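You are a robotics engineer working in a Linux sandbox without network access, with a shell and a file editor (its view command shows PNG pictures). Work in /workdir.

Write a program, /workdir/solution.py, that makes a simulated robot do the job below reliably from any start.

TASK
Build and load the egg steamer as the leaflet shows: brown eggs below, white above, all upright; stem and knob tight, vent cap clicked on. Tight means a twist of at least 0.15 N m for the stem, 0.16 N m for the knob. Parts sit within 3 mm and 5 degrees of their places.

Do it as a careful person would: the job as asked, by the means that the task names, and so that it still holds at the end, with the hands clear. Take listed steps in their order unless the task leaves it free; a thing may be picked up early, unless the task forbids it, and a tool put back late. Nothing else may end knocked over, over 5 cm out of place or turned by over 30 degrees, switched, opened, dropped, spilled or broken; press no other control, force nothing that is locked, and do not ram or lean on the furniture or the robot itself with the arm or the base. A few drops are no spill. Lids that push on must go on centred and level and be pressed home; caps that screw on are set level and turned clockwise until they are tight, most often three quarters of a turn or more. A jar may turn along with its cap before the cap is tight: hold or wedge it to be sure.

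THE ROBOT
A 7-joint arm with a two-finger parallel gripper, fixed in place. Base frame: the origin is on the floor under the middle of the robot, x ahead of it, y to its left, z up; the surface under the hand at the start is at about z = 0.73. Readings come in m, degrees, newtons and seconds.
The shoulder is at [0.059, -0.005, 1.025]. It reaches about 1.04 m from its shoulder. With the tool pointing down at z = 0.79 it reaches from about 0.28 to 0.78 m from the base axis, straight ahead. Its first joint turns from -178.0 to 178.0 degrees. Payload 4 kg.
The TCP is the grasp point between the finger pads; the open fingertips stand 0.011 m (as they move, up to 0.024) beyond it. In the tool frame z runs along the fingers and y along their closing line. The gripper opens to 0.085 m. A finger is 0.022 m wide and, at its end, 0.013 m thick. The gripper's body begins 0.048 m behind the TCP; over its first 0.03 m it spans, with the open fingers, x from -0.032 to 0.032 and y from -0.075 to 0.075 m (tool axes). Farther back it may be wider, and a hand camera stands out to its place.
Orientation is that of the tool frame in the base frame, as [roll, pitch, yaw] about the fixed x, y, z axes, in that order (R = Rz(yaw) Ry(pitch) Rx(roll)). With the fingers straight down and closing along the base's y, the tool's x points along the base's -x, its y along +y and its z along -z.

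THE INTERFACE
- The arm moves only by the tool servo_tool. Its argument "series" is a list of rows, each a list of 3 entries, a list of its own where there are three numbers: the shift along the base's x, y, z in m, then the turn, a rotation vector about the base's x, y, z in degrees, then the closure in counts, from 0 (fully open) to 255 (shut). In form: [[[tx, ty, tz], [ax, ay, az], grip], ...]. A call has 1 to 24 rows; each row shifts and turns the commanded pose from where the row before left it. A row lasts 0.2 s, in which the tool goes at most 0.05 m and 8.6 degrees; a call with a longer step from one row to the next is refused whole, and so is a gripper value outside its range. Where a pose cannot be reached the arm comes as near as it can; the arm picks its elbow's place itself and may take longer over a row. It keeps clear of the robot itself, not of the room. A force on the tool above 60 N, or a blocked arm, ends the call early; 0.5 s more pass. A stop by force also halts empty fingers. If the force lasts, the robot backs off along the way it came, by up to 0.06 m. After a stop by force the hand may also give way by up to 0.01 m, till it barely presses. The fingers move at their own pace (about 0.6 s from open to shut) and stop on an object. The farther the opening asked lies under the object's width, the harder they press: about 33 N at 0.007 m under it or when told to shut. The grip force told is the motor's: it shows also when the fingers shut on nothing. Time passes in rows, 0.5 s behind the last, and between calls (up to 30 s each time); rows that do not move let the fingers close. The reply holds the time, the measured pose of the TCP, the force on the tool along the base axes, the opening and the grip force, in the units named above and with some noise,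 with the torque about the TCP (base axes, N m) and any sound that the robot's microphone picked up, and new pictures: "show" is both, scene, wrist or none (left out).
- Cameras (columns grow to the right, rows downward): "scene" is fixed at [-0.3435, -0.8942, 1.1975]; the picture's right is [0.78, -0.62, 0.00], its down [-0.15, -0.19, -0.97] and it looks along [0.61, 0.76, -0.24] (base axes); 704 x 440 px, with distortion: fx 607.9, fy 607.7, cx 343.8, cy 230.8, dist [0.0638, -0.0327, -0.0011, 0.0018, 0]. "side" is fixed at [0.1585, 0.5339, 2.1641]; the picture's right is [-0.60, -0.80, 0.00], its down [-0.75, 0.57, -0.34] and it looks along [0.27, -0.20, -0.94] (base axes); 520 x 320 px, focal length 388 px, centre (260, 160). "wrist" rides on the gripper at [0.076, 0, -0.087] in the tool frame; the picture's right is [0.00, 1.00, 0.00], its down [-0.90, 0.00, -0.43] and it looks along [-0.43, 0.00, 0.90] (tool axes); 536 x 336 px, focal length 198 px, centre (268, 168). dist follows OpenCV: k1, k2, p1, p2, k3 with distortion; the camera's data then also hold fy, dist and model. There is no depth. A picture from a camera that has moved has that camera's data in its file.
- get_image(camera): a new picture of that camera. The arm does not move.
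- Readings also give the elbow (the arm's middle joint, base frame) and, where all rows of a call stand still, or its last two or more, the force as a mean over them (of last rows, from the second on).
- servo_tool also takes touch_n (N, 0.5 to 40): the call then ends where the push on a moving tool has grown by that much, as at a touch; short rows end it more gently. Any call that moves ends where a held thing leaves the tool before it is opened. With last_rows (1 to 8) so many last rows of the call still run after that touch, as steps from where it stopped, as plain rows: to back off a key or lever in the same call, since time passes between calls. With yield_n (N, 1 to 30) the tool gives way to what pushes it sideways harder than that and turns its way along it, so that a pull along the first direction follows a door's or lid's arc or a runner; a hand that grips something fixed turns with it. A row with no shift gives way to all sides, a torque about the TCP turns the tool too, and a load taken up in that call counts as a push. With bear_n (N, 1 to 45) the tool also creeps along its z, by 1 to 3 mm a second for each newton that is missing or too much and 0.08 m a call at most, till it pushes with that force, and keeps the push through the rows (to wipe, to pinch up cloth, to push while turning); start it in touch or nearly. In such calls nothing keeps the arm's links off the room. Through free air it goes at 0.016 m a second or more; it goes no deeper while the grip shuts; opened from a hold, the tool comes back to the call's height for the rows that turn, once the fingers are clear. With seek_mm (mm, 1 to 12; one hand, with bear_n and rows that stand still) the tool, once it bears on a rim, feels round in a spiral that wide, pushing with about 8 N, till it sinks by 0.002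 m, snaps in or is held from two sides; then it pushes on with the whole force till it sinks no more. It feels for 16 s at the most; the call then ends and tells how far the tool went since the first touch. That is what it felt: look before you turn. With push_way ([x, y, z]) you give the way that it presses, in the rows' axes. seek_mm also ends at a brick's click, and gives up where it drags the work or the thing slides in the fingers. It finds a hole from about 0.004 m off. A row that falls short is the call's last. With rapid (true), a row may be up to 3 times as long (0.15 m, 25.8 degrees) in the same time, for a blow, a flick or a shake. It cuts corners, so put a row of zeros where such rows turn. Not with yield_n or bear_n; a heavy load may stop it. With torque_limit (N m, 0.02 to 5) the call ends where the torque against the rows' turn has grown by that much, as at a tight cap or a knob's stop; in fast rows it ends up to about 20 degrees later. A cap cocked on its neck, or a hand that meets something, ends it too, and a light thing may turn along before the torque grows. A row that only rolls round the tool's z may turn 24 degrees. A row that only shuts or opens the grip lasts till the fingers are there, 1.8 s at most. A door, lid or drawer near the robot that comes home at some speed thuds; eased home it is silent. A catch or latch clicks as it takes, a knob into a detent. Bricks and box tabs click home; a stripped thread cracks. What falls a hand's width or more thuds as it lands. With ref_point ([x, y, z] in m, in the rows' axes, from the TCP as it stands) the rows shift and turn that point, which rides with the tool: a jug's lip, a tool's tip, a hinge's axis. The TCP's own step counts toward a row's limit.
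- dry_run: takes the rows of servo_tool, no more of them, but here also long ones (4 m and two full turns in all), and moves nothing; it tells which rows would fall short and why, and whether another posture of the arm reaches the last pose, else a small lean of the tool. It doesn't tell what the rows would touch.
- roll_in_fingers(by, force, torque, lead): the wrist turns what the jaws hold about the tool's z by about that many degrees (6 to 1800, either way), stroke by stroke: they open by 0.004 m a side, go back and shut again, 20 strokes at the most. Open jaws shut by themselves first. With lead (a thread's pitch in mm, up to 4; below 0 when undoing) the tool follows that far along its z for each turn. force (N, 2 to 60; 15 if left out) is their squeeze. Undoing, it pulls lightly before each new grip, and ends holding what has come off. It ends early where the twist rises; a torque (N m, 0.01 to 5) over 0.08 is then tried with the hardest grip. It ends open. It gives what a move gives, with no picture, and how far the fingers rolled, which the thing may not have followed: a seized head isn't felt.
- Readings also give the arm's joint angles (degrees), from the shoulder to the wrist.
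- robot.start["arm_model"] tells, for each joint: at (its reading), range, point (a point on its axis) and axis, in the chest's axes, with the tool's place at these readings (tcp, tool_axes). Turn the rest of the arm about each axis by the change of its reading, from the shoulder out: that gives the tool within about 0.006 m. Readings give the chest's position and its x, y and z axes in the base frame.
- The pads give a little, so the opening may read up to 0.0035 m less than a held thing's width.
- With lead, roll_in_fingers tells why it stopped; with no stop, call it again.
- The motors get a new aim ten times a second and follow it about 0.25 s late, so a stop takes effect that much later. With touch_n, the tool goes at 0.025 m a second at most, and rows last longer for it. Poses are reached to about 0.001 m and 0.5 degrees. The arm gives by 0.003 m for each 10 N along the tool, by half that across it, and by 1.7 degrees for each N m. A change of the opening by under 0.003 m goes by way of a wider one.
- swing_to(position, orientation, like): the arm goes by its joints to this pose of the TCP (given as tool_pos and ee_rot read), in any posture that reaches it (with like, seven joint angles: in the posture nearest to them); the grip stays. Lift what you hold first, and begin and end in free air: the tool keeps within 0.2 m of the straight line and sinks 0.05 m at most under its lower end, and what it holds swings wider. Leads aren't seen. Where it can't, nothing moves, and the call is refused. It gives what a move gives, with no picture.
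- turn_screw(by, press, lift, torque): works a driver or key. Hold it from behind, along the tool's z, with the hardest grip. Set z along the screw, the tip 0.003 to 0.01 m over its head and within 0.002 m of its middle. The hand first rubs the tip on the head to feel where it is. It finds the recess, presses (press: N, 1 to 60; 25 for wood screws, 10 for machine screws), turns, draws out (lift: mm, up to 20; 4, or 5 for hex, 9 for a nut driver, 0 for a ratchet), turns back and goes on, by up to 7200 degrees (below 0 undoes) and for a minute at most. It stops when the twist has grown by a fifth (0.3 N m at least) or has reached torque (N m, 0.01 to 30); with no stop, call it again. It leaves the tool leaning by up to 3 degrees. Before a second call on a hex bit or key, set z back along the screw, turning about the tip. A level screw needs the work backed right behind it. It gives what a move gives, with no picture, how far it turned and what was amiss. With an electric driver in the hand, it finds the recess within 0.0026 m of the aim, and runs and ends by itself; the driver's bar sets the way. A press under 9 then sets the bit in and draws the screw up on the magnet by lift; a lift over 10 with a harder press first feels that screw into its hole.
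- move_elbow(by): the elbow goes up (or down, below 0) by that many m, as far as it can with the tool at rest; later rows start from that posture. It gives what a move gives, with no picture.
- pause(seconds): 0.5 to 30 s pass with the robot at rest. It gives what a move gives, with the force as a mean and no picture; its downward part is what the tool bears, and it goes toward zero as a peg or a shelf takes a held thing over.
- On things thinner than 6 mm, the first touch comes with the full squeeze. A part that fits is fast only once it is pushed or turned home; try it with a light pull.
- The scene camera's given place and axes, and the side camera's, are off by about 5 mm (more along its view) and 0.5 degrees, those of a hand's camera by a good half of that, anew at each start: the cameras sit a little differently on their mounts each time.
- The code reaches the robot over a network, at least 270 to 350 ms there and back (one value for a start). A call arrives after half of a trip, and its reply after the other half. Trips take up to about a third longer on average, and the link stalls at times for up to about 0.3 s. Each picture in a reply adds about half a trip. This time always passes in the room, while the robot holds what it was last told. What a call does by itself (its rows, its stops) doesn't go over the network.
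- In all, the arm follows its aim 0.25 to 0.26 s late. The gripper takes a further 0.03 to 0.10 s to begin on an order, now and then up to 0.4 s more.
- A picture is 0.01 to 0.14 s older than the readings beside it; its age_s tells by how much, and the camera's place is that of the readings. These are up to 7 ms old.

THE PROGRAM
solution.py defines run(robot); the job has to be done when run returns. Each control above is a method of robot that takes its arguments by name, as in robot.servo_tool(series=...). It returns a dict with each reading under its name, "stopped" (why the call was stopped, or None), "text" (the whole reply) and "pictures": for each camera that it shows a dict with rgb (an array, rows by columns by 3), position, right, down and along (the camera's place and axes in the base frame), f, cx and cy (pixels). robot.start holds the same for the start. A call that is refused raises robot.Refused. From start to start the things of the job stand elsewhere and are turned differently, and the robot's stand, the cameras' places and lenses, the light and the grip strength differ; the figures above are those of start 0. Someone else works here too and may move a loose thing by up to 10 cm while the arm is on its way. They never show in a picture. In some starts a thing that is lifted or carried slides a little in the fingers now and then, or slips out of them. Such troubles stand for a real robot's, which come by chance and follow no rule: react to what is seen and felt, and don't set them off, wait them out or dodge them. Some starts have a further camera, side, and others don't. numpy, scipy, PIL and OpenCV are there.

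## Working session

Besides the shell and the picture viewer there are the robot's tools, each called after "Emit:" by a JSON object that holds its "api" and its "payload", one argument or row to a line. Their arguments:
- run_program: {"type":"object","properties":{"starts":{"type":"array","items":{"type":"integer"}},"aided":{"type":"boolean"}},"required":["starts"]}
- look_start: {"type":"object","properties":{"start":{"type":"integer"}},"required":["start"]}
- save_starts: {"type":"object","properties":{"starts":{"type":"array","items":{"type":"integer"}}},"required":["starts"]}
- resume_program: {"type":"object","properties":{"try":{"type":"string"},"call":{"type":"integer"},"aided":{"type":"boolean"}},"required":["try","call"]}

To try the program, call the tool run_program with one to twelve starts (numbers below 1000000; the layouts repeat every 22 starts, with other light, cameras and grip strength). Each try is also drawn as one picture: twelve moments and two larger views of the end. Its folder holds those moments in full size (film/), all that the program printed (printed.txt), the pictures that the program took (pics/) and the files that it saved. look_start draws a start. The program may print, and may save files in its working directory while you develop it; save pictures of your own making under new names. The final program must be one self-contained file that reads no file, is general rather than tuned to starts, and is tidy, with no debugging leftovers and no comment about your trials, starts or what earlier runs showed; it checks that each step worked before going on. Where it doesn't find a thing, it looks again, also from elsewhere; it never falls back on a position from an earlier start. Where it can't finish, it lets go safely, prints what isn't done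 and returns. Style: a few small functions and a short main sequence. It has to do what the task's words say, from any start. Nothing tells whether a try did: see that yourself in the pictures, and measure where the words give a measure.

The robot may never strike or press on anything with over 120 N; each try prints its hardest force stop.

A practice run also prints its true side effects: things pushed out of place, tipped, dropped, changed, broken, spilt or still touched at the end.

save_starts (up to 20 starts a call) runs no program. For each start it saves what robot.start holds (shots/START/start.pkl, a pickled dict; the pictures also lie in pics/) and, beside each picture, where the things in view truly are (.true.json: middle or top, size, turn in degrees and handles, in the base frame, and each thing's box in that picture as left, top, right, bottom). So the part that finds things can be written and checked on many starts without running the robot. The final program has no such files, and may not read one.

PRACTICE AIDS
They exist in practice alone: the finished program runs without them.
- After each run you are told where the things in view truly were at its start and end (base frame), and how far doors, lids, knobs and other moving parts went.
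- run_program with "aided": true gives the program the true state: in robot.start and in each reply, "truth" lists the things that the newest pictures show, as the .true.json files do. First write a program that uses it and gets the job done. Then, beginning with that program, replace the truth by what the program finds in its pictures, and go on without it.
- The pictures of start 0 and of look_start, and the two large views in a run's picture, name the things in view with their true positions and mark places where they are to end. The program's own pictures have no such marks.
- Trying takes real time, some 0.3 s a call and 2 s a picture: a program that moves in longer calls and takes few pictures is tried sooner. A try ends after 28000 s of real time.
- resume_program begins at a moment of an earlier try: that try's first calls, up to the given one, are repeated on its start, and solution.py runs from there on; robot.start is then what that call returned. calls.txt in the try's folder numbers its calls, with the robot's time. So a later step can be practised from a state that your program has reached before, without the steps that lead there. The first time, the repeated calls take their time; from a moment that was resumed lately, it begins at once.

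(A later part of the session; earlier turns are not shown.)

Emit:
{"api": "run_program", "payload": {
  "starts": [44,52,53,54,55,56,57,59,60,61,62,63],
  "aided": true
}}

```text
start 44: the program ran to its end; ended at 1778 s after 757 calls; force stops 0; side effects: none; picture: runs/028_start44/film.png
truly, at the start (base frame, m): steamer pan middle [0.513, 0.086, 0.757], turned -91.0 degrees; egg rack middle [0.704, 0.484, 0.741], turned 83.0 degrees; egg rack middle [0.723, 0.237, 0.741], turned -92.0 degrees; large egg middle [0.471, 0.464, 0.765], turned -90.0 degrees; large egg middle [0.471, 0.401, 0.765], turned -90.0 degrees; large egg middle [0.471, 0.338, 0.765], turned -90.0 degrees; large egg middle [0.471, 0.275, 0.765], turned -90.0 degrees; large egg middle [0.493, 0.522, 0.758], turned -179.0 degrees; large egg middle [0.535, 0.401, 0.765], turned -90.0 degrees; large egg middle [0.409, 0.496, 0.758], turned 82.0 degrees; large egg middle [0.535, 0.275, 0.765], turned -90.0 degrees; steamer dome middle [0.693, -0.197, 0.81], turned -113.0 degrees; stem middle [0.446, -0.108, 0.769], turned -54.0 degrees; knob middle [0.652, 0.037, 0.74], turned -69.0 degrees; vent cap middle [0.527, -0.177, 0.737], turned 175.0 degrees
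truly, at the end (base frame, m): steamer pan middle [0.591, 0.072, 0.757], turned -57.0 degrees; egg rack middle [0.591, 0.071, 0.828], turned 27.0 degrees; egg rack middle [0.591, 0.071, 0.761], turned -147.0 degrees; large egg middle [0.582, 0.019, 0.768], turned 92.0 degrees; large egg middle [0.54, 0.083, 0.768], turned -37.0 degrees; large egg middle [0.605, 0.123, 0.768], turned -70.0 degrees; large egg middle [0.645, 0.06, 0.768], turned -68.0 degrees; large egg middle [0.54, 0.088, 0.835], turned -121.0 degrees; large egg middle [0.643, 0.055, 0.835], turned -106.0 degrees; large egg middle [0.575, 0.02, 0.835], turned 50.0 degrees; large egg middle [0.607, 0.123, 0.835], turned -177.0 degrees; steamer dome middle [0.592, 0.072, 0.832], turned -121.0 degrees; stem middle [0.591, 0.072, 0.811], turned -32.0 degrees; knob middle [0.591, 0.072, 0.849], turned -66.0 degrees; vent cap middle [0.592, 0.072, 0.912], turned -180.0 degrees; leaflet middle [0.938, 0.036, 0.863], turned -88.0 degrees
147 Setback: the rack is not where it was
952 Setback: the knob did not come to rest in its place
993 Setback: the rack is not to be seen
1716 Setback: the vent cap is not on the dome
1730 Setback: the vent cap is not on the dome
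1743 Setback: the vent cap is not on the dome
1757 Setback: the vent cap is not on the dome
1775 Setback: the vent cap is not on the dome
1775 Not done: pressing the vent cap home
wall 3064

start 52: the program ran to its end; ended at 1668 s after 743 calls; force stops 0; side effects: none; picture: runs/028_start52/film.png
truly, at the start (base frame, m): steamer pan middle [0.532, 0.195, 0.757], turned -89.0 degrees; egg rack middle [0.725, 0.528, 0.741], turned -15.0 degrees; egg rack middle [0.713, 0.315, 0.741], turned -90.0 degrees; large egg middle [0.393, 0.609, 0.758], turned 165.0 degrees; large egg middle [0.471, 0.501, 0.765], turned -90.0 degrees; large egg middle [0.471, 0.438, 0.765], turned -90.0 degrees; large egg middle [0.471, 0.375, 0.765], turned -90.0 degrees; large egg middle [0.578, 0.631, 0.758], turned 178.0 degrees; large egg middle [0.507, 0.621, 0.758], turned -91.0 degrees; large egg middle [0.535, 0.438, 0.765], turned -90.0 degrees; large egg middle [0.535, 0.375, 0.765], turned -90.0 degrees; steamer dome middle [0.691, -0.104, 0.81], turned -83.0 degrees; stem middle [0.546, 0.031, 0.769], turned 161.0 degrees; knob middle [0.666, 0.058, 0.74], turned 29.0 degrees; vent cap middle [0.433, -0.039, 0.737], turned -141.0 degrees; red checked towel middle [0.511, -0.324, 0.75]
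truly, at the end (base frame, m): steamer pan middle [0.529, 0.195, 0.757], turned -89.0 degrees; egg rack middle [0.529, 0.195, 0.828], turned -87.0 degrees; egg rack middle [0.529, 0.195, 0.761], turned -179.0 degrees; large egg middle [0.491, 0.155, 0.768], turned 104.0 degrees; large egg middle [0.566, 0.234, 0.768], turned -3.0 degrees; large egg middle [0.568, 0.157, 0.768], turned -1.0 degrees; large egg middle [0.489, 0.232, 0.768], turned -96.0 degrees; large egg middle [0.566, 0.236, 0.834], turned -143.0 degrees; large egg middle [0.493, 0.155, 0.834], turned -53.0 degrees; large egg middle [0.489, 0.231, 0.835], turned -15.0 degrees; large egg middle [0.57, 0.159, 0.835], turned -31.0 degrees; steamer dome middle [0.531, 0.197, 0.832], turned -80.0 degrees; stem middle [0.529, 0.195, 0.811], turned 141.0 degrees; knob middle [0.529, 0.195, 0.849], turned 20.0 degrees; vent cap middle [0.531, 0.197, 0.912], turned -139.0 degrees; egg holder middle [0.495, 0.474, 0.74], turned -89.0 degrees
1608 Setback: the vent cap is not on the dome
1624 Setback: the vent cap is not on the dome
1636 Setback: the vent cap is not on the dome
1650 Setback: the vent cap is not on the dome
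1665 Setback: the vent cap is not on the dome
1665 Not done: pressing the vent cap home
wall 2893

start 53: the program ran to its end; ended at 1596 s after 683 calls; force stops 0; side effects: none; picture: runs/028_start53/film.png
truly, at the start (base frame, m): steamer pan middle [0.521, 0.132, 0.757], turned -91.0 degrees; egg rack middle [0.758, 0.522, 0.741], turned 90.0 degrees; egg rack middle [0.726, 0.261, 0.741], turned -96.0 degrees; large egg middle [0.538, 0.592, 0.758], turned 19.0 degrees; large egg middle [0.461, 0.446, 0.765], turned -92.0 degrees; large egg middle [0.459, 0.383, 0.765], turned -92.0 degrees; large egg middle [0.457, 0.32, 0.765], turned -92.0 degrees; large egg middle [0.437, 0.599, 0.758], turned 25.0 degrees; large egg middle [0.525, 0.444, 0.765], turned -92.0 degrees; large egg middle [0.523, 0.381, 0.765], turned -92.0 degrees; large egg middle [0.62, 0.479, 0.758], turned -94.0 degrees; steamer dome middle [0.694, -0.131, 0.81], turned -161.0 degrees; stem middle [0.767, 0.078, 0.769], turned -151.0 degrees; knob middle [0.505, -0.114, 0.74], turned 6.0 degrees; vent cap middle [0.454, -0.061, 0.737], turned -37.0 degrees
truly, at the end (base frame, m): steamer pan middle [0.521, 0.131, 0.757], turned -91.0 degrees; egg rack middle [0.521, 0.131, 0.828], turned 179.0 degrees; egg rack middle [0.52, 0.13, 0.761], turned 180.0 degrees; large egg middle [0.482, 0.092, 0.768], turned -5.0 degrees; large egg middle [0.559, 0.092, 0.767], turned -168.0 degrees; large egg middle [0.482, 0.168, 0.768], turned -91.0 degrees; large egg middle [0.559, 0.168, 0.768], turned -97.0 degrees; large egg middle [0.482, 0.094, 0.835], turned 26.0 degrees; large egg middle [0.483, 0.17, 0.835], turned -3.0 degrees; large egg middle [0.558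, 0.092, 0.834], turned -35.0 degrees; large egg middle [0.56, 0.168, 0.835], turned 130.0 degrees; steamer dome middle [0.521, 0.132, 0.832], turned -165.0 degrees; stem middle [0.521, 0.131, 0.811], turned -102.0 degrees; knob middle [0.521, 0.131, 0.849], turned -7.0 degrees; vent cap middle [0.521, 0.132, 0.912], turned -36.0 degrees; egg holder middle [0.491, 0.413, 0.74], turned -92.0 degrees
1537 Setback: the vent cap is not on the dome
1552 Setback: the vent cap is not on the dome
1568 Setback: the vent cap is not on the dome
1580 Setback: the vent cap is not on the dome
1593 Setback: the vent cap is not on the dome
1593 Not done: pressing the vent cap home
wall 2609

start 54: the program ran to its end; ended at 1703 s after 732 calls; force stops 0; side effects: none; picture: runs/028_start54/film.png
truly, at the start (base frame, m): steamer pan middle [0.438, 0.08, 0.757], turned -90.0 degrees; egg rack middle [0.556, 0.401, 0.741], turned -89.0 degrees; egg rack middle [0.613, 0.215, 0.741], turned -90.0 degrees; large egg middle [0.351, 0.443, 0.765], turned -91.0 degrees; large egg middle [0.35, 0.38, 0.765], turned -91.0 degrees; large egg middle [0.35, 0.317, 0.765], turned -91.0 degrees; large egg middle [0.338, 0.534, 0.758], turned 39.0 degrees; large egg middle [0.57, 0.539, 0.758], turned -28.0 degrees; large egg middle [0.414, 0.379, 0.765], turned -91.0 degrees; large egg middle [0.413, 0.538, 0.758], turned 146.0 degrees; large egg middle [0.413, 0.253, 0.765], turned -91.0 degrees; steamer dome middle [0.571, -0.166, 0.81], turned 82.0 degrees; stem middle [0.396, -0.223, 0.769], turned -34.0 degrees; knob middle [0.4, -0.282, 0.74], turned 16.0 degrees; vent cap middle [0.319, -0.116, 0.737], turned 32.0 degrees; leaflet middle [0.815, 0.025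, 0.863], turned -89.0 degrees
truly, at the end (base frame, m): steamer pan middle [0.439, 0.075, 0.757], turned -93.0 degrees; egg rack middle [0.439, 0.074, 0.828], turned -94.0 degrees; egg rack middle [0.44, 0.075, 0.761], turned -93.0 degrees; large egg middle [0.404, 0.115, 0.767], turned -36.0 degrees; large egg middle [0.476, 0.035, 0.767], turned -171.0 degrees; large egg middle [0.48, 0.111, 0.768], turned -122.0 degrees; large egg middle [0.4, 0.039, 0.768], turned -12.0 degrees; large egg middle [0.48, 0.11, 0.835], turned -48.0 degrees; large egg middle [0.404, 0.115, 0.835], turned -28.0 degrees; large egg middle [0.399, 0.039, 0.834], turned 8.0 degrees; large egg middle [0.475, 0.034, 0.834], turned -15.0 degrees; steamer dome middle [0.443, 0.076, 0.832], turned 87.0 degrees; stem middle [0.439, 0.075, 0.811], turned -35.0 degrees; knob middle [0.439, 0.075, 0.849], turned 2.0 degrees; vent cap middle [0.443, 0.076, 0.912], turned 26.0 degrees; egg holder middle [0.382, 0.346, 0.74], turned -91.0 degrees
1684 Setback: the vent cap is not on the dome
wall 2753

start 55: the program ran to its end; ended at 1674 s after 708 calls; force stops 0; side effects: none; picture: runs/028_start55/film.png
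truly, at the start (base frame, m): steamer pan middle [0.538, 0.08, 0.757], turned -90.0 degrees; egg rack middle [0.749, 0.428, 0.741], turned -95.0 degrees; egg rack middle [0.713, 0.215, 0.741], turned -90.0 degrees; large egg middle [0.471, 0.464, 0.765], turned -90.0 degrees; large egg middle [0.471, 0.401, 0.765], turned -90.0 degrees; large egg middle [0.471, 0.338, 0.765], turned -90.0 degrees; large egg middle [0.471, 0.275, 0.765], turned -90.0 degrees; large egg middle [0.614, 0.471, 0.758], turned -93.0 degrees; large egg middle [0.568, 0.533, 0.758], turned -83.0 degrees; large egg middle [0.535, 0.338, 0.765], turned -90.0 degrees; large egg middle [0.535, 0.275, 0.765], turned -90.0 degrees; steamer dome middle [0.699, -0.158, 0.81], turned -177.0 degrees; stem middle [0.418, -0.213, 0.769], turned 45.0 degrees; knob middle [0.525, -0.282, 0.74], turned 64.0 degrees; vent cap middle [0.498, -0.221, 0.737], turned 14.0 degrees; egg holder middle [0.503, 0.37, 0.74], turned -90.0 degrees
truly, at the end (base frame, m): steamer pan middle [0.537, 0.081, 0.757], turned -90.0 degrees; egg rack middle [0.537, 0.082, 0.828], turned -90.0 degrees; egg rack middle [0.537, 0.082, 0.761], turned 0.0 degrees; large egg middle [0.499, 0.043, 0.768], turned 86.0 degrees; large egg middle [0.575, 0.044, 0.768], turned 173.0 degrees; large egg middle [0.498, 0.12, 0.768], turned -92.0 degrees; large egg middle [0.575, 0.12, 0.768], turned -90.0 degrees; large egg middle [0.499, 0.044, 0.835], turned -63.0 degrees; large egg middle [0.576, 0.12, 0.834], turned 100.0 degrees; large egg middle [0.575, 0.044, 0.835], turned -25.0 degrees; large egg middle [0.499, 0.12, 0.834], turned -124.0 degrees; steamer dome middle [0.537, 0.084, 0.832], turned 176.0 degrees; stem middle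 [0.537, 0.081, 0.811], turned 19.0 degrees; knob middle [0.537, 0.081, 0.849], turned 50.0 degrees; vent cap middle [0.537, 0.084, 0.912], turned 15.0 degrees; egg holder middle [0.502, 0.371, 0.74], turned -90.0 degrees
149 Setback: the rack is not where it was
1627 Setback: the vent cap is not on the dome
1641 Setback: the vent cap is not on the dome
1654 Setback: the vent cap is not on the dome
wall 2718

start 56: the program ran to its end; ended at 1606 s after 686 calls; force stops 0; side effects: none; picture: runs/028_start56/film.png
truly, at the start (base frame, m): steamer pan middle [0.588, 0.13, 0.757], turned -90.0 degrees; egg rack middle [0.81, 0.483, 0.741], turned 81.0 degrees; egg rack middle [0.766, 0.27, 0.741], turned -90.0 degrees; large egg middle [0.521, 0.515, 0.765], turned -90.0 degrees; large egg middle [0.557, 0.586, 0.758], turned -83.0 degrees; large egg middle [0.521, 0.389, 0.765], turned -90.0 degrees; large egg middle [0.461, 0.448, 0.758], turned -91.0 degrees; large egg middle [0.585, 0.515, 0.765], turned -90.0 degrees; large egg middle [0.585, 0.452, 0.765], turned -90.0 degrees; large egg middle [0.585, 0.389, 0.765], turned -90.0 degrees; large egg middle [0.585, 0.326, 0.765], turned -90.0 degrees; steamer dome middle [0.739, -0.123, 0.81], turned 81.0 degrees; stem middle [0.746, 0.052, 0.769], turned 8.0 degrees; knob middle [0.521, -0.044, 0.74], turned -130.0 degrees; vent cap middle [0.508, -0.191, 0.737], turned 42.0 degrees; egg holder middle [0.553, 0.42, 0.74], turned -90.0 degrees
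truly, at the end (base frame, m): steamer pan middle [0.588, 0.13, 0.757], turned -90.0 degrees; egg rack middle [0.588, 0.13, 0.828], turned 90.0 degrees; egg rack middle [0.588, 0.129, 0.761], turned 0.0 degrees; large egg middle [0.55, 0.091, 0.767], turned -78.0 degrees; large egg middle [0.626, 0.091, 0.767], turned -33.0 degrees; large egg middle [0.626, 0.168, 0.768], turned -99.0 degrees; large egg middle [0.55, 0.167, 0.768], turned -102.0 degrees; large egg middle [0.627, 0.167, 0.835], turned 134.0 degrees; large egg middle [0.55, 0.092, 0.835], turned -54.0 degrees; large egg middle [0.626, 0.091, 0.835], turned -44.0 degrees; large egg middle [0.551, 0.168, 0.834], turned -102.0 degrees; steamer dome middle [0.588, 0.129, 0.832], turned 79.0 degrees; stem middle [0.588, 0.13, 0.811], turned -5.0 degrees; knob middle [0.588, 0.13, 0.849], turned -139.0 degrees; vent cap middle [0.588, 0.129, 0.912], turned 42.0 degrees; egg holder middle [0.546, 0.411, 0.74], turned -89.0 degrees
1546 Setback: the vent cap is not on the dome
1559 Setback: the vent cap is not on the dome
1575 Setback: the vent cap is not on the dome
1590 Setback: the vent cap is not on the dome
1603 Setback: the vent cap is not on the dome
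1603 Not done: pressing the vent cap home
wall 2671

start 57: the program ran to its end; ended at 1678 s after 917 calls; force stops 0; side effects: none; picture: runs/028_start57/film.png
truly, at the start (base frame, m): steamer pan middle [0.537, 0.133, 0.757], turned 82.0 degrees; egg rack middle [0.795, 0.53, 0.741], turned -158.0 degrees; egg rack middle [0.78, 0.27, 0.741], turned -92.0 degrees; large egg middle [0.464, 0.494, 0.758], turned -87.0 degrees; large egg middle [0.521, 0.451, 0.765], turned -90.0 degrees; large egg middle [0.521, 0.388, 0.765], turned -90.0 degrees; large egg middle [0.521, 0.325, 0.765], turned -90.0 degrees; large egg middle [0.565, 0.576, 0.758], turned -119.0 degrees; large egg middle [0.585, 0.451, 0.765], turned -90.0 degrees; large egg middle [0.585, 0.388, 0.765], turned -90.0 degrees; large egg middle [0.585, 0.325, 0.765], turned -90.0 degrees; steamer dome middle [0.734, -0.126, 0.81], turned -100.0 degrees; stem middle [0.502, -0.239, 0.769], turned 48.0 degrees; knob middle [0.596, -0.134, 0.74], turned -13.0 degrees; vent cap middle [0.56, -0.068, 0.737], turned -5.0 degrees; egg holder middle [0.553, 0.42, 0.74], turned -90.0 degrees
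truly, at the end (base frame, m): steamer pan middle [0.538, 0.134, 0.757], turned 82.0 degrees; egg rack middle [0.795, 0.53, 0.741], turned -158.0 degrees; egg rack middle [0.538, 0.133, 0.761], turned -7.0 degrees; large egg middle [0.581, 0.167, 0.768], turned 160.0 degrees; large egg middle [0.495, 0.1, 0.768], turned -100.0 degrees; large egg middle [0.571, 0.091, 0.768], turned -8.0 degrees; large egg middle [0.504, 0.176, 0.768], turned -77.0 degrees; large egg middle [0.565, 0.576, 0.758], turned -119.0 degrees; large egg middle [0.582, 0.445, 0.765], turned -89.0 degrees; large egg middle [0.583, 0.382, 0.765], turned -89.0 degrees; large egg middle [0.584, 0.319, 0.765], turned -89.0 degrees; steamer dome middle [0.734, -0.126, 0.81], turned -100.0 degrees; stem middle [0.538, 0.134, 0.811], turned 31.0 degrees; knob middle [0.596, -0.134, 0.74], turned -13.0 degrees; vent cap middle [0.56, -0.068, 0.737], turned -5.0 degrees; egg holder middle [0.551, 0.413, 0.74], turned -89.0 degrees
634 Setback: the brown egg did not come to rest in its hole
990 Setback: the brown egg is not where it was
1019 Setback: the brown egg is not where it was
1047 Setback: the brown egg is not where it was
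1075 Setback: the brown egg is not where it was
1103 Setback: the brown egg is not where it was
1103 Setback: a step kept failing
1132 Setback: the brown egg is not where it was
1163 Setback: the brown egg is not where it was
1192 Setback: the brown egg is not where it was
1222 Setback: the brown egg is not where it was
1252 Setback: the brown egg is not where it was
1252 Setback: a step kept failing
1282 Setback: the brown egg is not where it was
1311 Setback: the brown egg is not where it was
1340 Setback: the brown egg is not where it was
1369 Setback: the brown egg is not where it was
1396 Setback: the brown egg is not where it was
1396 Setback: a step kept failing
1425 Setback: the brown egg is not where it was
1454 Setback: the brown egg is not where it was
1482 Setback: the brown egg is not where it was
1510 Setback: the brown egg is not where it was
1537 Setback: the brown egg is not where it was
1537 Setback: a step kept failing
1564 Setback: the brown egg is not where it was
1591 Setback: the brown egg is not where it was
1619 Setback: the brown egg is not where it was
1646 Setback: the brown egg is not where it was
1673 Setback: the brown egg is not where it was
1673 Setback: a step kept failing
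1673 Not done: brown eggs, upper rack, lining up the upper rack, knob, tightening the knob, white eggs, d
wall 2527

start 59: the program ran to its end; ended at 1916 s after 891 calls; force stops 0; side effects: none; picture: runs/028_start59/film.png
truly, at the start (base frame, m): steamer pan middle [0.522, 0.184, 0.757], turned -90.0 degrees; egg rack middle [0.78, 0.559, 0.741], turned 55.0 degrees; egg rack middle [0.717, 0.263, 0.741], turned -91.0 degrees; large egg middle [0.41, 0.442, 0.758], turned 91.0 degrees; large egg middle [0.516, 0.631, 0.758], turned -13.0 degrees; large egg middle [0.486, 0.423, 0.765], turned -86.0 degrees; large egg middle [0.491, 0.361, 0.765], turned -86.0 degrees; large egg middle [0.54, 0.554, 0.765], turned -86.0 degrees; large egg middle [0.545, 0.491, 0.765], turned -86.0 degrees; large egg middle [0.55, 0.428, 0.765], turned -86.0 degrees; large egg middle [0.414, 0.576, 0.758], turned -4.0 degrees; steamer dome middle [0.675, -0.069, 0.81], turned 92.0 degrees; stem middle [0.691, 0.065, 0.769], turned 80.0 degrees; knob middle [0.442, -0.065, 0.74], turned 149.0 degrees; vent cap middle [0.524, -0.069, 0.737], turned 131.0 degrees; egg holder middle [0.516, 0.457, 0.74], turned -86.0 degrees
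truly, at the end (base frame, m): steamer pan middle [0.522, 0.185, 0.757], turned -90.0 degrees; egg rack middle [0.521, 0.185, 0.828], turned -1.0 degrees; egg rack middle [0.521, 0.185, 0.761], turned 0.0 degrees; large egg middle [0.559, 0.147, 0.767], turned 57.0 degrees; large egg middle [0.483, 0.147, 0.768], turned -87.0 degrees; large egg middle [0.483, 0.223, 0.768], turned 4.0 degrees; large egg middle [0.559, 0.223, 0.768], turned -84.0 degrees; large egg middle [0.482, 0.148, 0.834], turned -57.0 degrees; large egg middle [0.56, 0.223, 0.835], turned 131.0 degrees; large egg middle [0.483, 0.224, 0.835], turned -100.0 degrees; large egg middle [0.559, 0.147, 0.834], turned 79.0 degrees; steamer dome middle [0.52, 0.184, 0.832], turned 97.0 degrees; stem middle [0.522, 0.185, 0.811], turned 55.0 degrees; knob middle [0.522, 0.185, 0.849], turned 142.0 degrees; vent cap middle [0.52, 0.184, 0.912], turned 131.0 degrees; egg holder middle [0.514, 0.457, 0.74], turned -86.0 degrees
710 Setback: the brown egg has left the fingers
1488 Setback: the white egg has left the fingers
1871 Setback: the vent cap is not on the dome
1886 Setback: the vent cap is not on the dome
1899 Setback: the vent cap is not on the dome
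wall 3012

start 60: the program ran to its end; ended at 3324 s after 1810 calls; force stops 0; side effects: es egg5 on the floor; picture: runs/028_start60/film.png
truly, at the start (base frame, m): steamer pan middle [0.515, 0.067, 0.757], turned -89.0 degrees; egg rack middle [0.708, 0.431, 0.741], turned -60.0 degrees; egg rack middle [0.713, 0.215, 0.741], turned -90.0 degrees; large egg middle [0.471, 0.464, 0.765], turned -90.0 degrees; large egg middle [0.471, 0.401, 0.765], turned -90.0 degrees; large egg middle [0.471, 0.338, 0.765], turned -90.0 degrees; large egg middle [0.412, 0.269, 0.758], turned 9.0 degrees; large egg middle [0.593, 0.261, 0.758], turned -1.0 degrees; large egg middle [0.454, 0.545, 0.758], turned -48.0 degrees; large egg middle [0.535, 0.338, 0.765], turned -90.0 degrees; large egg middle [0.535, 0.275, 0.765], turned -90.0 degrees; steamer dome middle [0.65, -0.179, 0.81], turned 170.0 degrees; stem middle [0.446, -0.123, 0.769], turned 28.0 degrees; knob middle [0.468, -0.23, 0.74], turned 111.0 degrees; vent cap middle [0.458, -0.294, 0.737], turned 19.0 degrees; leaflet middle [0.927, 0.035, 0.863], turned -94.0 degrees
truly, at the end (base frame, m): steamer pan middle [0.515, 0.068, 0.757], turned -89.0 degrees; egg rack middle [0.515, 0.068, 0.828], turned 0.0 degrees; egg rack middle [0.515, 0.068, 0.761], turned -179.0 degrees; large egg middle [0.477, 0.029, 0.768], turned -96.0 degrees; large egg middle [0.476, 0.105, 0.768], turned -20.0 degrees; large egg middle [0.553, 0.106, 0.768], turned -90.0 degrees; large egg middle [0.554, 0.03, 0.768], turned -25.0 degrees; large egg middle [0.477, 0.03, 0.835], turned -38.0 degrees; large egg middle [0.267, 0.761, 0.021], turned 120.0 degrees; large egg middle [0.553, 0.03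, 0.835], turned 1.0 degrees; large egg middle [0.477, 0.106, 0.835], turned -120.0 degrees; steamer dome middle [0.65, -0.179, 0.81], turned 170.0 degrees; stem middle [0.515, 0.068, 0.811], turned 18.0 degrees; knob middle [0.515, 0.068, 0.849], turned 99.0 degrees; vent cap middle [0.458, -0.294, 0.737], turned 19.0 degrees; red checked towel middle [0.511, -0.424, 0.75]
1343 Setback: the white egg is not where it was
1396 Setback: the white egg is not to be seen
1474 Setback: not found: white egg
1558 Setback: not found: white egg
1642 Setback: not found: white egg
1642 Setback: a step kept failing
1725 Setback: not found: white egg
1807 Setback: not found: white egg
1894 Setback: not found: white egg
1977 Setback: not found: white egg
2061 Setback: not found: white egg
2061 Setback: a step kept failing
2144 Setback: not found: white egg
2228 Setback: not found: white egg
2312 Setback: not found: white egg
2396 Setback: not found: white egg
2480 Setback: not found: white egg
2480 Setback: a step kept failing
2565 Setback: not found: white egg
2648 Setback: not found: white egg
2733 Setback: not found: white egg
2816 Setback: not found: white egg
2903 Setback: not found: white egg
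2903 Setback: a step kept failing
2985 Setback: not found: white egg
3066 Setback: not found: white egg
3150 Setback: not found: white egg
3233 Setback: not found: white egg
3316 Setback: not found: white egg
3316 Setback: a step kept failing
3316 Not done: white eggs, dome, vent cap, pressing the vent cap home
wall 4979

start 61: the program ran to its end; ended at 2010 s after 885 calls; force stops 0; side effects: none; picture: runs/028_start61/film.png
truly, at the start (base frame, m): steamer pan middle [0.463, 0.079, 0.757], turned -92.0 degrees; egg rack middle [0.692, 0.434, 0.741], turned 80.0 degrees; egg rack middle [0.693, 0.216, 0.741], turned -84.0 degrees; large egg middle [0.424, 0.454, 0.765], turned -88.0 degrees; large egg middle [0.426, 0.391, 0.765], turned -88.0 degrees; large egg middle [0.428, 0.328, 0.765], turned -88.0 degrees; large egg middle [0.415, 0.532, 0.758], turned 93.0 degrees; large egg middle [0.488, 0.456, 0.765], turned -88.0 degrees; large egg middle [0.363, 0.316, 0.758], turned 92.0 degrees; large egg middle [0.492, 0.33, 0.765], turned -88.0 degrees; large egg middle [0.493, 0.267, 0.765], turned -88.0 degrees; steamer dome middle [0.574, -0.188, 0.81], turned 86.0 degrees; stem middle [0.609, -0.05, 0.769], turned -157.0 degrees; knob middle [0.384, -0.086, 0.74], turned 65.0 degrees; vent cap middle [0.407, -0.282, 0.737], turned 54.0 degrees; egg holder middle [0.459, 0.361, 0.74], turned -88.0 degrees
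truly, at the end (base frame, m): steamer pan middle [0.463, 0.067, 0.757], turned -99.0 degrees; egg rack middle [0.463, 0.067, 0.828], turned -9.0 degrees; egg rack middle [0.463, 0.068, 0.761], turned 172.0 degrees; large egg middle [0.431, 0.111, 0.767], turned 3.0 degrees; large egg middle [0.506, 0.1, 0.768], turned -103.0 degrees; large egg middle [0.495, 0.024, 0.767], turned -109.0 degrees; large egg middle [0.42, 0.035, 0.767], turned 116.0 degrees; large egg middle [0.419, 0.035, 0.835], turned 152.0 degrees; large egg middle [0.432, 0.111, 0.835], turned 18.0 degrees; large egg middle [0.507, 0.098, 0.835], turned 152.0 degrees; large egg middle [0.494, 0.023, 0.834], turned -132.0 degrees; steamer dome middle [0.464, 0.067, 0.832], turned 92.0 degrees; stem middle [0.463, 0.067, 0.811], turned -175.0 degrees; knob middle [0.463, 0.067, 0.849], turned 41.0 degrees; vent cap middle [0.464, 0.067, 0.912], turned 61.0 degrees; egg holder middle [0.458, 0.361, 0.74], turned -88.0 degrees
657 Setback: the arm was stopped (stopped in row 2: the held thing left the tool; the commande
710 Setback: the fingers did not get the brown egg
1168 Setback: the knob did not come to rest in its place
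1223 Setback: the knob did not come to rest in its place
1276 Setback: the knob did not come to rest in its place
1854 Setback: the arm was stopped (stopped in row 8: the held thing left the tool; the commande
wall 3278

start 62: the program ran to its end; ended at 2790 s after 1371 calls; force stops 0; side effects: none; picture: runs/028_start62/film.png
truly, at the start (base frame, m): steamer pan middle [0.488, 0.13, 0.757], turned -90.0 degrees; egg rack middle [0.711, 0.463, 0.741], turned -90.0 degrees; egg rack middle [0.663, 0.265, 0.741], turned -90.0 degrees; large egg middle [0.586, 0.56, 0.758], turned -96.0 degrees; large egg middle [0.483, 0.577, 0.758], turned -20.0 degrees; large egg middle [0.362, 0.478, 0.758], turned -172.0 degrees; large egg middle [0.365, 0.296, 0.758], turned 15.0 degrees; large egg middle [0.398, 0.58, 0.758], turned 105.0 degrees; large egg middle [0.498, 0.435, 0.765], turned -88.0 degrees; large egg middle [0.5, 0.372, 0.765], turned -88.0 degrees; large egg middle [0.503, 0.309, 0.765], turned -88.0 degrees; steamer dome middle [0.608, -0.118, 0.81], turned -89.0 degrees; stem middle [0.361, 0.102, 0.769], turned 94.0 degrees; knob middle [0.562, -0.249, 0.74], turned -10.0 degrees; vent cap middle [0.472, -0.142, 0.737], turned -37.0 degrees; blue dishcloth middle [0.586, -0.369, 0.753]
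truly, at the end (base frame, m): steamer pan middle [0.489, 0.127, 0.757], turned -91.0 degrees; egg rack middle [0.489, 0.127, 0.828], turned 177.0 degrees; egg rack middle [0.49, 0.127, 0.761], turned 180.0 degrees; large egg middle [0.452, 0.089, 0.767], turned -57.0 degrees; large egg middle [0.452, 0.165, 0.767], turned -169.0 degrees; large egg middle [0.528, 0.165, 0.768], turned -118.0 degrees; large egg middle [0.528, 0.088, 0.768], turned -13.0 degrees; large egg middle [0.529, 0.164, 0.835], turned 62.0 degrees; large egg middle [0.449, 0.091, 0.835], turned 140.0 degrees; large egg middle [0.452, 0.167, 0.835], turned -32.0 degrees; large egg middle [0.525, 0.088, 0.835], turned -40.0 degrees; steamer dome middle [0.488, 0.128, 0.832], turned -96.0 degrees; stem middle [0.489, 0.127, 0.811], turned 79.0 degrees; knob middle [0.489, 0.127, 0.849], turned -6.0 degrees; vent cap middle [0.488, 0.128, 0.912], turned -40.0 degrees; egg holder middle [0.467, 0.4, 0.74], turned -88.0 degrees
1190 Setback: the brown eggs do not all stand upright
1746 Setback: the brown eggs do not all stand upright
wall 4048

start 63: the program ran to its end; ended at 1539 s after 687 calls; force stops 0; side effects: none; picture: runs/028_start63/film.png
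truly, at the start (base frame, m): steamer pan middle [0.488, 0.13, 0.757], turned -90.0 degrees; egg rack middle [0.638, 0.46, 0.741], turned -90.0 degrees; egg rack middle [0.663, 0.265, 0.741], turned -90.0 degrees; large egg middle [0.434, 0.509, 0.765], turned -89.0 degrees; large egg middle [0.435, 0.446, 0.765], turned -89.0 degrees; large egg middle [0.435, 0.383, 0.765], turned -89.0 degrees; large egg middle [0.363, 0.377, 0.758], turned -175.0 degrees; large egg middle [0.363, 0.491, 0.758], turned 175.0 degrees; large egg middle [0.488, 0.587, 0.758], turned -54.0 degrees; large egg middle [0.633, 0.605, 0.758], turned -154.0 degrees; large egg middle [0.5, 0.321, 0.765], turned -89.0 degrees; steamer dome middle [0.633, -0.126, 0.81], turned -158.0 degrees; stem middle [0.357, 0.035, 0.769], turned -41.0 degrees; knob middle [0.619, 0.044, 0.74], turned 23.0 degrees; vent cap middle [0.441, -0.092, 0.737], turned 106.0 degrees; egg holder middle [0.467, 0.415, 0.74], turned -89.0 degrees
truly, at the end (base frame, m): steamer pan middle [0.487, 0.131, 0.757], turned -90.0 degrees; egg rack middle [0.486, 0.131, 0.828], turned 179.0 degrees; egg rack middle [0.486, 0.131, 0.761], turned -180.0 degrees; large egg middle [0.448, 0.093, 0.767], turned -101.0 degrees; large egg middle [0.447, 0.169, 0.768], turned -15.0 degrees; large egg middle [0.524, 0.169, 0.767], turned -123.0 degrees; large egg middle [0.524, 0.093, 0.767], turned 169.0 degrees; large egg middle [0.524, 0.093, 0.834], turned 145.0 degrees; large egg middle [0.448, 0.093, 0.835], turned -54.0 degrees; large egg middle [0.525, 0.169, 0.835], turned 37.0 degrees; large egg middle [0.449, 0.17, 0.835], turned -60.0 degrees; steamer dome middle [0.486, 0.131, 0.832], turned -159.0 degrees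; stem middle [0.487, 0.131, 0.811], turned -54.0 degrees; knob middle [0.487, 0.131, 0.849], turned 13.0 degrees; vent cap middle [0.486, 0.131, 0.912], turned 105.0 degrees; egg holder middle [0.462, 0.415, 0.74], turned -91.0 degrees
1098 Setback: the arm was stopped (stopped in row 8: the held thing left the tool; the commande
wall 2533
```

```bash
cd /workdir; f(){ sed 's/ q \[[^]]*\]//' runs/028_start$1/trace.txt | cut -c1-190; }; f 54 | grep -A200 'step 11' | grep -v ' pic ' | tail -75
```

```text
1614.2      #680 st 5  [0.3701, 0.1432, 1.0121] F [-0.8, 0.3, -0.9] Mz 0.01 w 0.0473 0.0 
1616.2      #681 st 1  [0.371, 0.1451, 1.0159] F [-0.4, -0.1, -0.3] Mz 0.01 w 0.0473 0.1 
1617.2      #683 st 7  [0.3993, -0.016, 1.0121] F [0.1, -0.7, 1.0] Mz 0.0 w 0.0473 0.1 
1620.3      #684 st 1  [0.4027, -0.0174, 1.0136] F [0.0, -0.1, -0.8] Mz 0.03 w 0.0473 0.0 
1621.3   fit update 2v 1t q 0.85 dome [0.4425 0.0762 0.7522] tilt 0.0@0 yaw 14.9 TRUE [0.442, 0.076, 0.832] yaw 87.0 tilt 0
1621.3 > locate vent cap
1621.3      #686 st 9  [0.3299, 0.0155, 0.9635] F [-0.5, 0.2, -0.1] Mz -0.01 w 0.0469 0.1 
1624.9      #687 st 1  [0.329, 0.0158, 0.9625] F [-0.1, -0.4, -0.4] Mz 0.02 w 0.0469 0.1 
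1626.0      #689 st 10  [0.2283, -0.2119, 0.9633] F [0.6, 0.1, -0.6] Mz 0.04 w 0.0472 0.1 
1629.5      #690 st 1  [0.2281, -0.2116, 0.9619] F [0.0, -0.2, 0.0] Mz -0.01 w 0.0468 0.1 
1630.6   fit update 2v 1t q 0.89 vent cap [ 0.3192 -0.1163  0.731 ] tilt 0.0@0 yaw 2.4 TRUE [0.319, -0.116, 0.737] yaw 32.0 tilt 0
1630.6   grasp heading 24 tilt 20
1630.6 > reach vent cap
1630.6      #692 st 1  [0.2282, -0.2117, 0.962] F [0.5, -0.1, -1.1] Mz 0.0 w 0.0468 0.1 ['mean force: [0.04, 0.01, 0.17]']
1635.7      #693 st 13  [0.3772, -0.1156, 0.9619] F [0.5, 0.8, 0.0] Mz -0.03 w 0.0475 0.1 
1639.2      #694 st 6  [0.3261, -0.1168, 0.8208] F [0.4, -0.5, 0.4] Mz -0.01 w 0.0466 0.0 
1641.2   fit confirm 1v 1t q 0.87 vent cap [ 0.3185 -0.1162  0.7299] tilt 0.0@0 yaw 2.4 TRUE [0.319, -0.116, 0.737] yaw 32.0 tilt 0
1641.2   fit confirm 3v 1t q 0.84 vent cap [ 0.3192 -0.1162  0.7306] tilt 0.0@0 yaw 2.8 TRUE [0.319, -0.116, 0.737] yaw 32.0 tilt 0
1641.2      #696 st 15 {'touch_n': 5} [0.3256, -0.1156, 0.7618] F [-0.4, 1.2, 0.3] Mz 0.02 w 0.0466 0.0 
1645.8      #697 st 1  [0.3258, -0.1169, 0.7599] F [-0.5, -0.3, -0.2] Mz -0.04 w 0.0466 0.1 
1647.0      #698 st 1  [0.3264, -0.116, 0.7591] F [-1.6, 0.1, 0.9] Mz -0.02 w 0.0466 0.1 
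1648.1      #699 st 1  [0.3263, -0.116, 0.7592] F [0.2, 0.2, 0.0] Mz 0.0 w 0.0301 21.5 ['mean force: [0.11, 0.01, -0.45]']
1649.4      #700 st 2  [0.3261, -0.1176, 0.8199] F [-0.1, 0.0, -0.7] Mz 0.02 w 0.0301 20.6 
1650.7   place heading -17 tilt 20 1.0 seat [0.4425 0.0762 0.9057]
1650.7      #701 st 14  [0.4571, 0.0771, 0.9853] F [0.3, 0.0, 0.0] Mz 0.01 w 0.0301 21.0 
1654.5      #702 st 1  [0.4483, 0.0742, 0.9718] F [0.6, 0.2, -0.6] Mz 0.02 w 0.0301 21.3 
1655.7   held check_hold vent cap [0.4413 0.075  0.9432] tilt 0.3@131 yaw -3.4
1655.7   fit check_hold 1v 1t q 0.94 vent cap [0.4413 0.075  0.9438] tilt 1.9@0 yaw -3.4 TRUE [0.441, 0.075, 0.95] yaw 26.0 tilt 0
1655.7   fit check_hold 1v 1t q 0.94 vent cap [0.4385 0.0753 0.9419] tilt 4.8@-3 yaw -3.4 TRUE [0.441, 0.075, 0.95] yaw 26.0 tilt 0
1655.7   fit check_hold 1v 1t q 0.84 vent cap [0.4445 0.0747 0.9461] tilt 1.2@155 yaw -3.4 TRUE [0.441, 0.075, 0.95] yaw 26.0 tilt 0
1655.7   fit check_hold 1v 1t q 0.79 vent cap [0.4354 0.0757 0.9398] tilt 7.7@-3 yaw -3.4 TRUE [0.441, 0.075, 0.95] yaw 26.0 tilt 0
1655.7   fit check_hold 1v 1t q 0.89 vent cap [0.4435 0.0748 0.9454] tilt 0.3@151 yaw -3.4 TRUE [0.441, 0.075, 0.95] yaw 26.0 tilt 0
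1655.7   fit check_hold 1v 1t q 0.11 vent cap [0.4441 0.0747 0.9356] tilt 1.2@163 yaw -3.4 TRUE [0.441, 0.075, 0.95] yaw 26.0 tilt 0
1655.7   fit check_hold 1v 1t q 0.75 vent cap [0.4472 0.0744 0.9479] tilt 3.4@167 yaw -3.4 TRUE [0.441, 0.075, 0.95] yaw 26.0 tilt 0
1655.7   fit check_hold 1v 1t q 0.10 vent cap [0.44   0.0751 0.9307] tilt 2.3@170 yaw -3.5 TRUE [0.441, 0.075, 0.95] yaw 26.0 tilt 0
1655.7   fit check_hold 1v 1t q 0.95 vent cap [0.4392 0.0752 0.9424] tilt 4.0@-3 yaw -3.4 TRUE [0.441, 0.075, 0.95] yaw 26.0 tilt 0
1655.7   fit check_hold 1v 1t q 0.85 vent cap [0.4363 0.0756 0.9404] tilt 7.1@-3 yaw -3.4 TRUE [0.441, 0.075, 0.95] yaw 26.0 tilt 0
1655.7   fit check_hold 1v 1t q 0.15 vent cap [0.4351 0.0755 0.9574] tilt 2.2@-0 yaw -3.4 TRUE [0.441, 0.075, 0.95] yaw 26.0 tilt 0
1655.7   fit check_hold 1v 1t q 0.61 vent cap [0.4331 0.0759 0.9382] tilt 9.7@-4 yaw -3.4 TRUE [0.441, 0.075, 0.95] yaw 26.0 tilt 0
1655.7   fit confirm 1v 1t q 0.80 dome [0.4424 0.0762 0.7517] tilt 0.0@0 yaw 14.9 TRUE [0.442, 0.076, 0.832] yaw 87.0 tilt 0
1655.7   fit confirm 3v 1t q 0.83 dome [0.4425 0.0762 0.752 ] tilt 0.0@0 yaw 15.6 TRUE [0.442, 0.076, 0.832] yaw 87.0 tilt 0
1655.7      #704 st 1  [0.4505, 0.0749, 0.9474] F [-0.4, -0.5, -0.2] Mz 0.01 w 0.0301 20.7 
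1657.9      #705 st 1  [0.4464, 0.0757, 0.9429] F [0.2, -1.0, 0.7] Mz -0.01 w 0.0301 21.1 
1659.0      #706 st 1  [0.4479, 0.0749, 0.9432] F [0.4, 0.9, 0.3] Mz 0.02 w 0.0301 21.6 
1660.1      #707 st 1  [0.4484, 0.0758, 0.942] F [0.3, 0.8, 0.1] Mz -0.01 w 0.0301 20.7 
1661.2      #708 st 1  [0.448, 0.0758, 0.9432] F [0.7, 0.1, -1.0] Mz 0.04 w 0.0301 21.4 
1662.3      #709 st 1  [0.4493, 0.0753, 0.9441] F [0.4, -1.0, -0.3] Mz 0.02 w 0.0301 20.9 
1663.4      #710 st 1  [0.4479, 0.0759, 0.9427] F [-0.6, 0.4, 1.1] Mz 0.04 w 0.0301 21.4 
1664.5      #711 st 1  [0.4492, 0.0752, 0.9429] F [0.0, -1.2, 0.0] Mz 0.02 w 0.0301 21.4 
1665.6      #712 st 15 {'touch_n': 3} [0.4489, 0.0754, 0.9351] F [0.4, 0.3, 0.3] Mz -0.04 w 0.0301 21.4 ['stopped in row 8: TOUCH']
1668.1   held release vent cap [0.4428 0.0762 0.9069] tilt 0.1@-126 yaw -3.4
1668.1      #713 st 1  [0.4489, 0.0754, 0.935] F [0.3, -0.4, -0.1] Mz 0.0 w 0.0454 0.1 ['mean force: [0.14, -0.34, 0.43]']
1669.4      #714 st 3  [0.4469, 0.0742, 0.9963] F [0.3, 0.3, 0.0] Mz 0.03 w 0.0454 0.2 
1670.9 === step 13 pressing the vent cap home after call 714
1670.9      #715 st 8  [0.4437, 0.0771, 0.9741] F [0.2, 0.4, 0.6] Mz 0.01 w 0.0454 0.1 
1673.4      #716 st 1  [0.4424, 0.0768, 0.9755] F [0.2, -0.2, 0.5] Mz 0.0 w 0.0454 0.1 
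1674.5      #717 st 1  [0.4424, 0.0767, 0.9752] F [0.2, -0.7, -0.1] Mz -0.02 w 0.0001 23.6 ['mean force: [0.1, 0.11, 0.02]']
1676.0      #718 st 1  [0.443, 0.0761, 0.947] F [0.4, 0.6, 0.4] Mz 0.01 w 0.0001 23.4 
1677.0      #719 st 1  [0.4427, 0.076, 0.9488] F [0.1, 0.0, 0.6] Mz 0.01 w 0.0001 23.4 
1678.1      #720 st 23 {'touch_n': 22} [0.4428, 0.0759, 0.9432] F [-3.8, -1.8, 19.3] Mz 0.02 w 0.0001 21.2 ['heard: snap']
1683.6 !! Setback: the vent cap is not on the dome
1683.6 > recover
1683.6      #721 st 1  [0.444, 0.0762, 0.9436] F [1.6, -0.6, 2.0] Mz 0.03 w 0.0098 0.1 ['mean force: [0.18, -0.12, 1.78]']
1685.3      #722 st 2  [0.4395, 0.077, 0.9662] F [0.1, 0.2, -0.1] Mz -0.01 w 0.0098 0.1 
1686.6      #723 st 1  [0.4421, 0.0762, 0.9744] F [-0.9, 0.8, 0.2] Mz -0.03 w 0.0098 0.1 
1687.6      #724 st 1  [0.4424, 0.0762, 0.9741] F [0.0, -0.7, -0.4] Mz 0.03 w 0.0 24.9 ['mean force: [0.16, -0.27, -0.26]']
1688.9      #725 st 1  [0.4435, 0.0758, 0.9503] F [0.8, -0.1, 0.3] Mz 0.0 w 0.0 25.1 
1690.0      #726 st 1  [0.4434, 0.0758, 0.9479] F [1.0, -0.2, -0.2] Mz 0.02 w 0.0 24.8 
1691.1      #727 st 1  [0.4434, 0.0759, 0.9481] F [-0.1, 0.2, 0.2] Mz -0.03 w 0.0 24.5 
1692.2      #728 st 1  [0.4429, 0.076, 0.9486] F [0.9, 0.5, 0.1] Mz 0.01 w 0.0 25.2 
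1693.3      #729 st 23 {'touch_n': 22} [0.4427, 0.0758, 0.9434] F [-0.6, -1.1, 1.1] Mz 0.0 w 0.0 21.1 ['stopped in row 23: TOUCH']
1698.8      #730 st 3  [0.4416, 0.0775, 1.0029] F [0.5, -0.2, -0.2] Mz 0.02 w 0.0 24.7 
1700.3 > recover
1700.3      #731 st 1  [0.4413, 0.0775, 1.0024] F [0.5, 0.8, -0.2] Mz 0.04 w 0.0101 0.1 ['mean force: [-0.17, 0.02, -0.12]']
1701.5      #732 st 1  [0.4413, 0.0775, 1.0025] F [0.3, -0.1, 0.4] Mz -0.02 w 0.0101 0.1 ['mean force: [0.01, -0.27, 0.11]']
```

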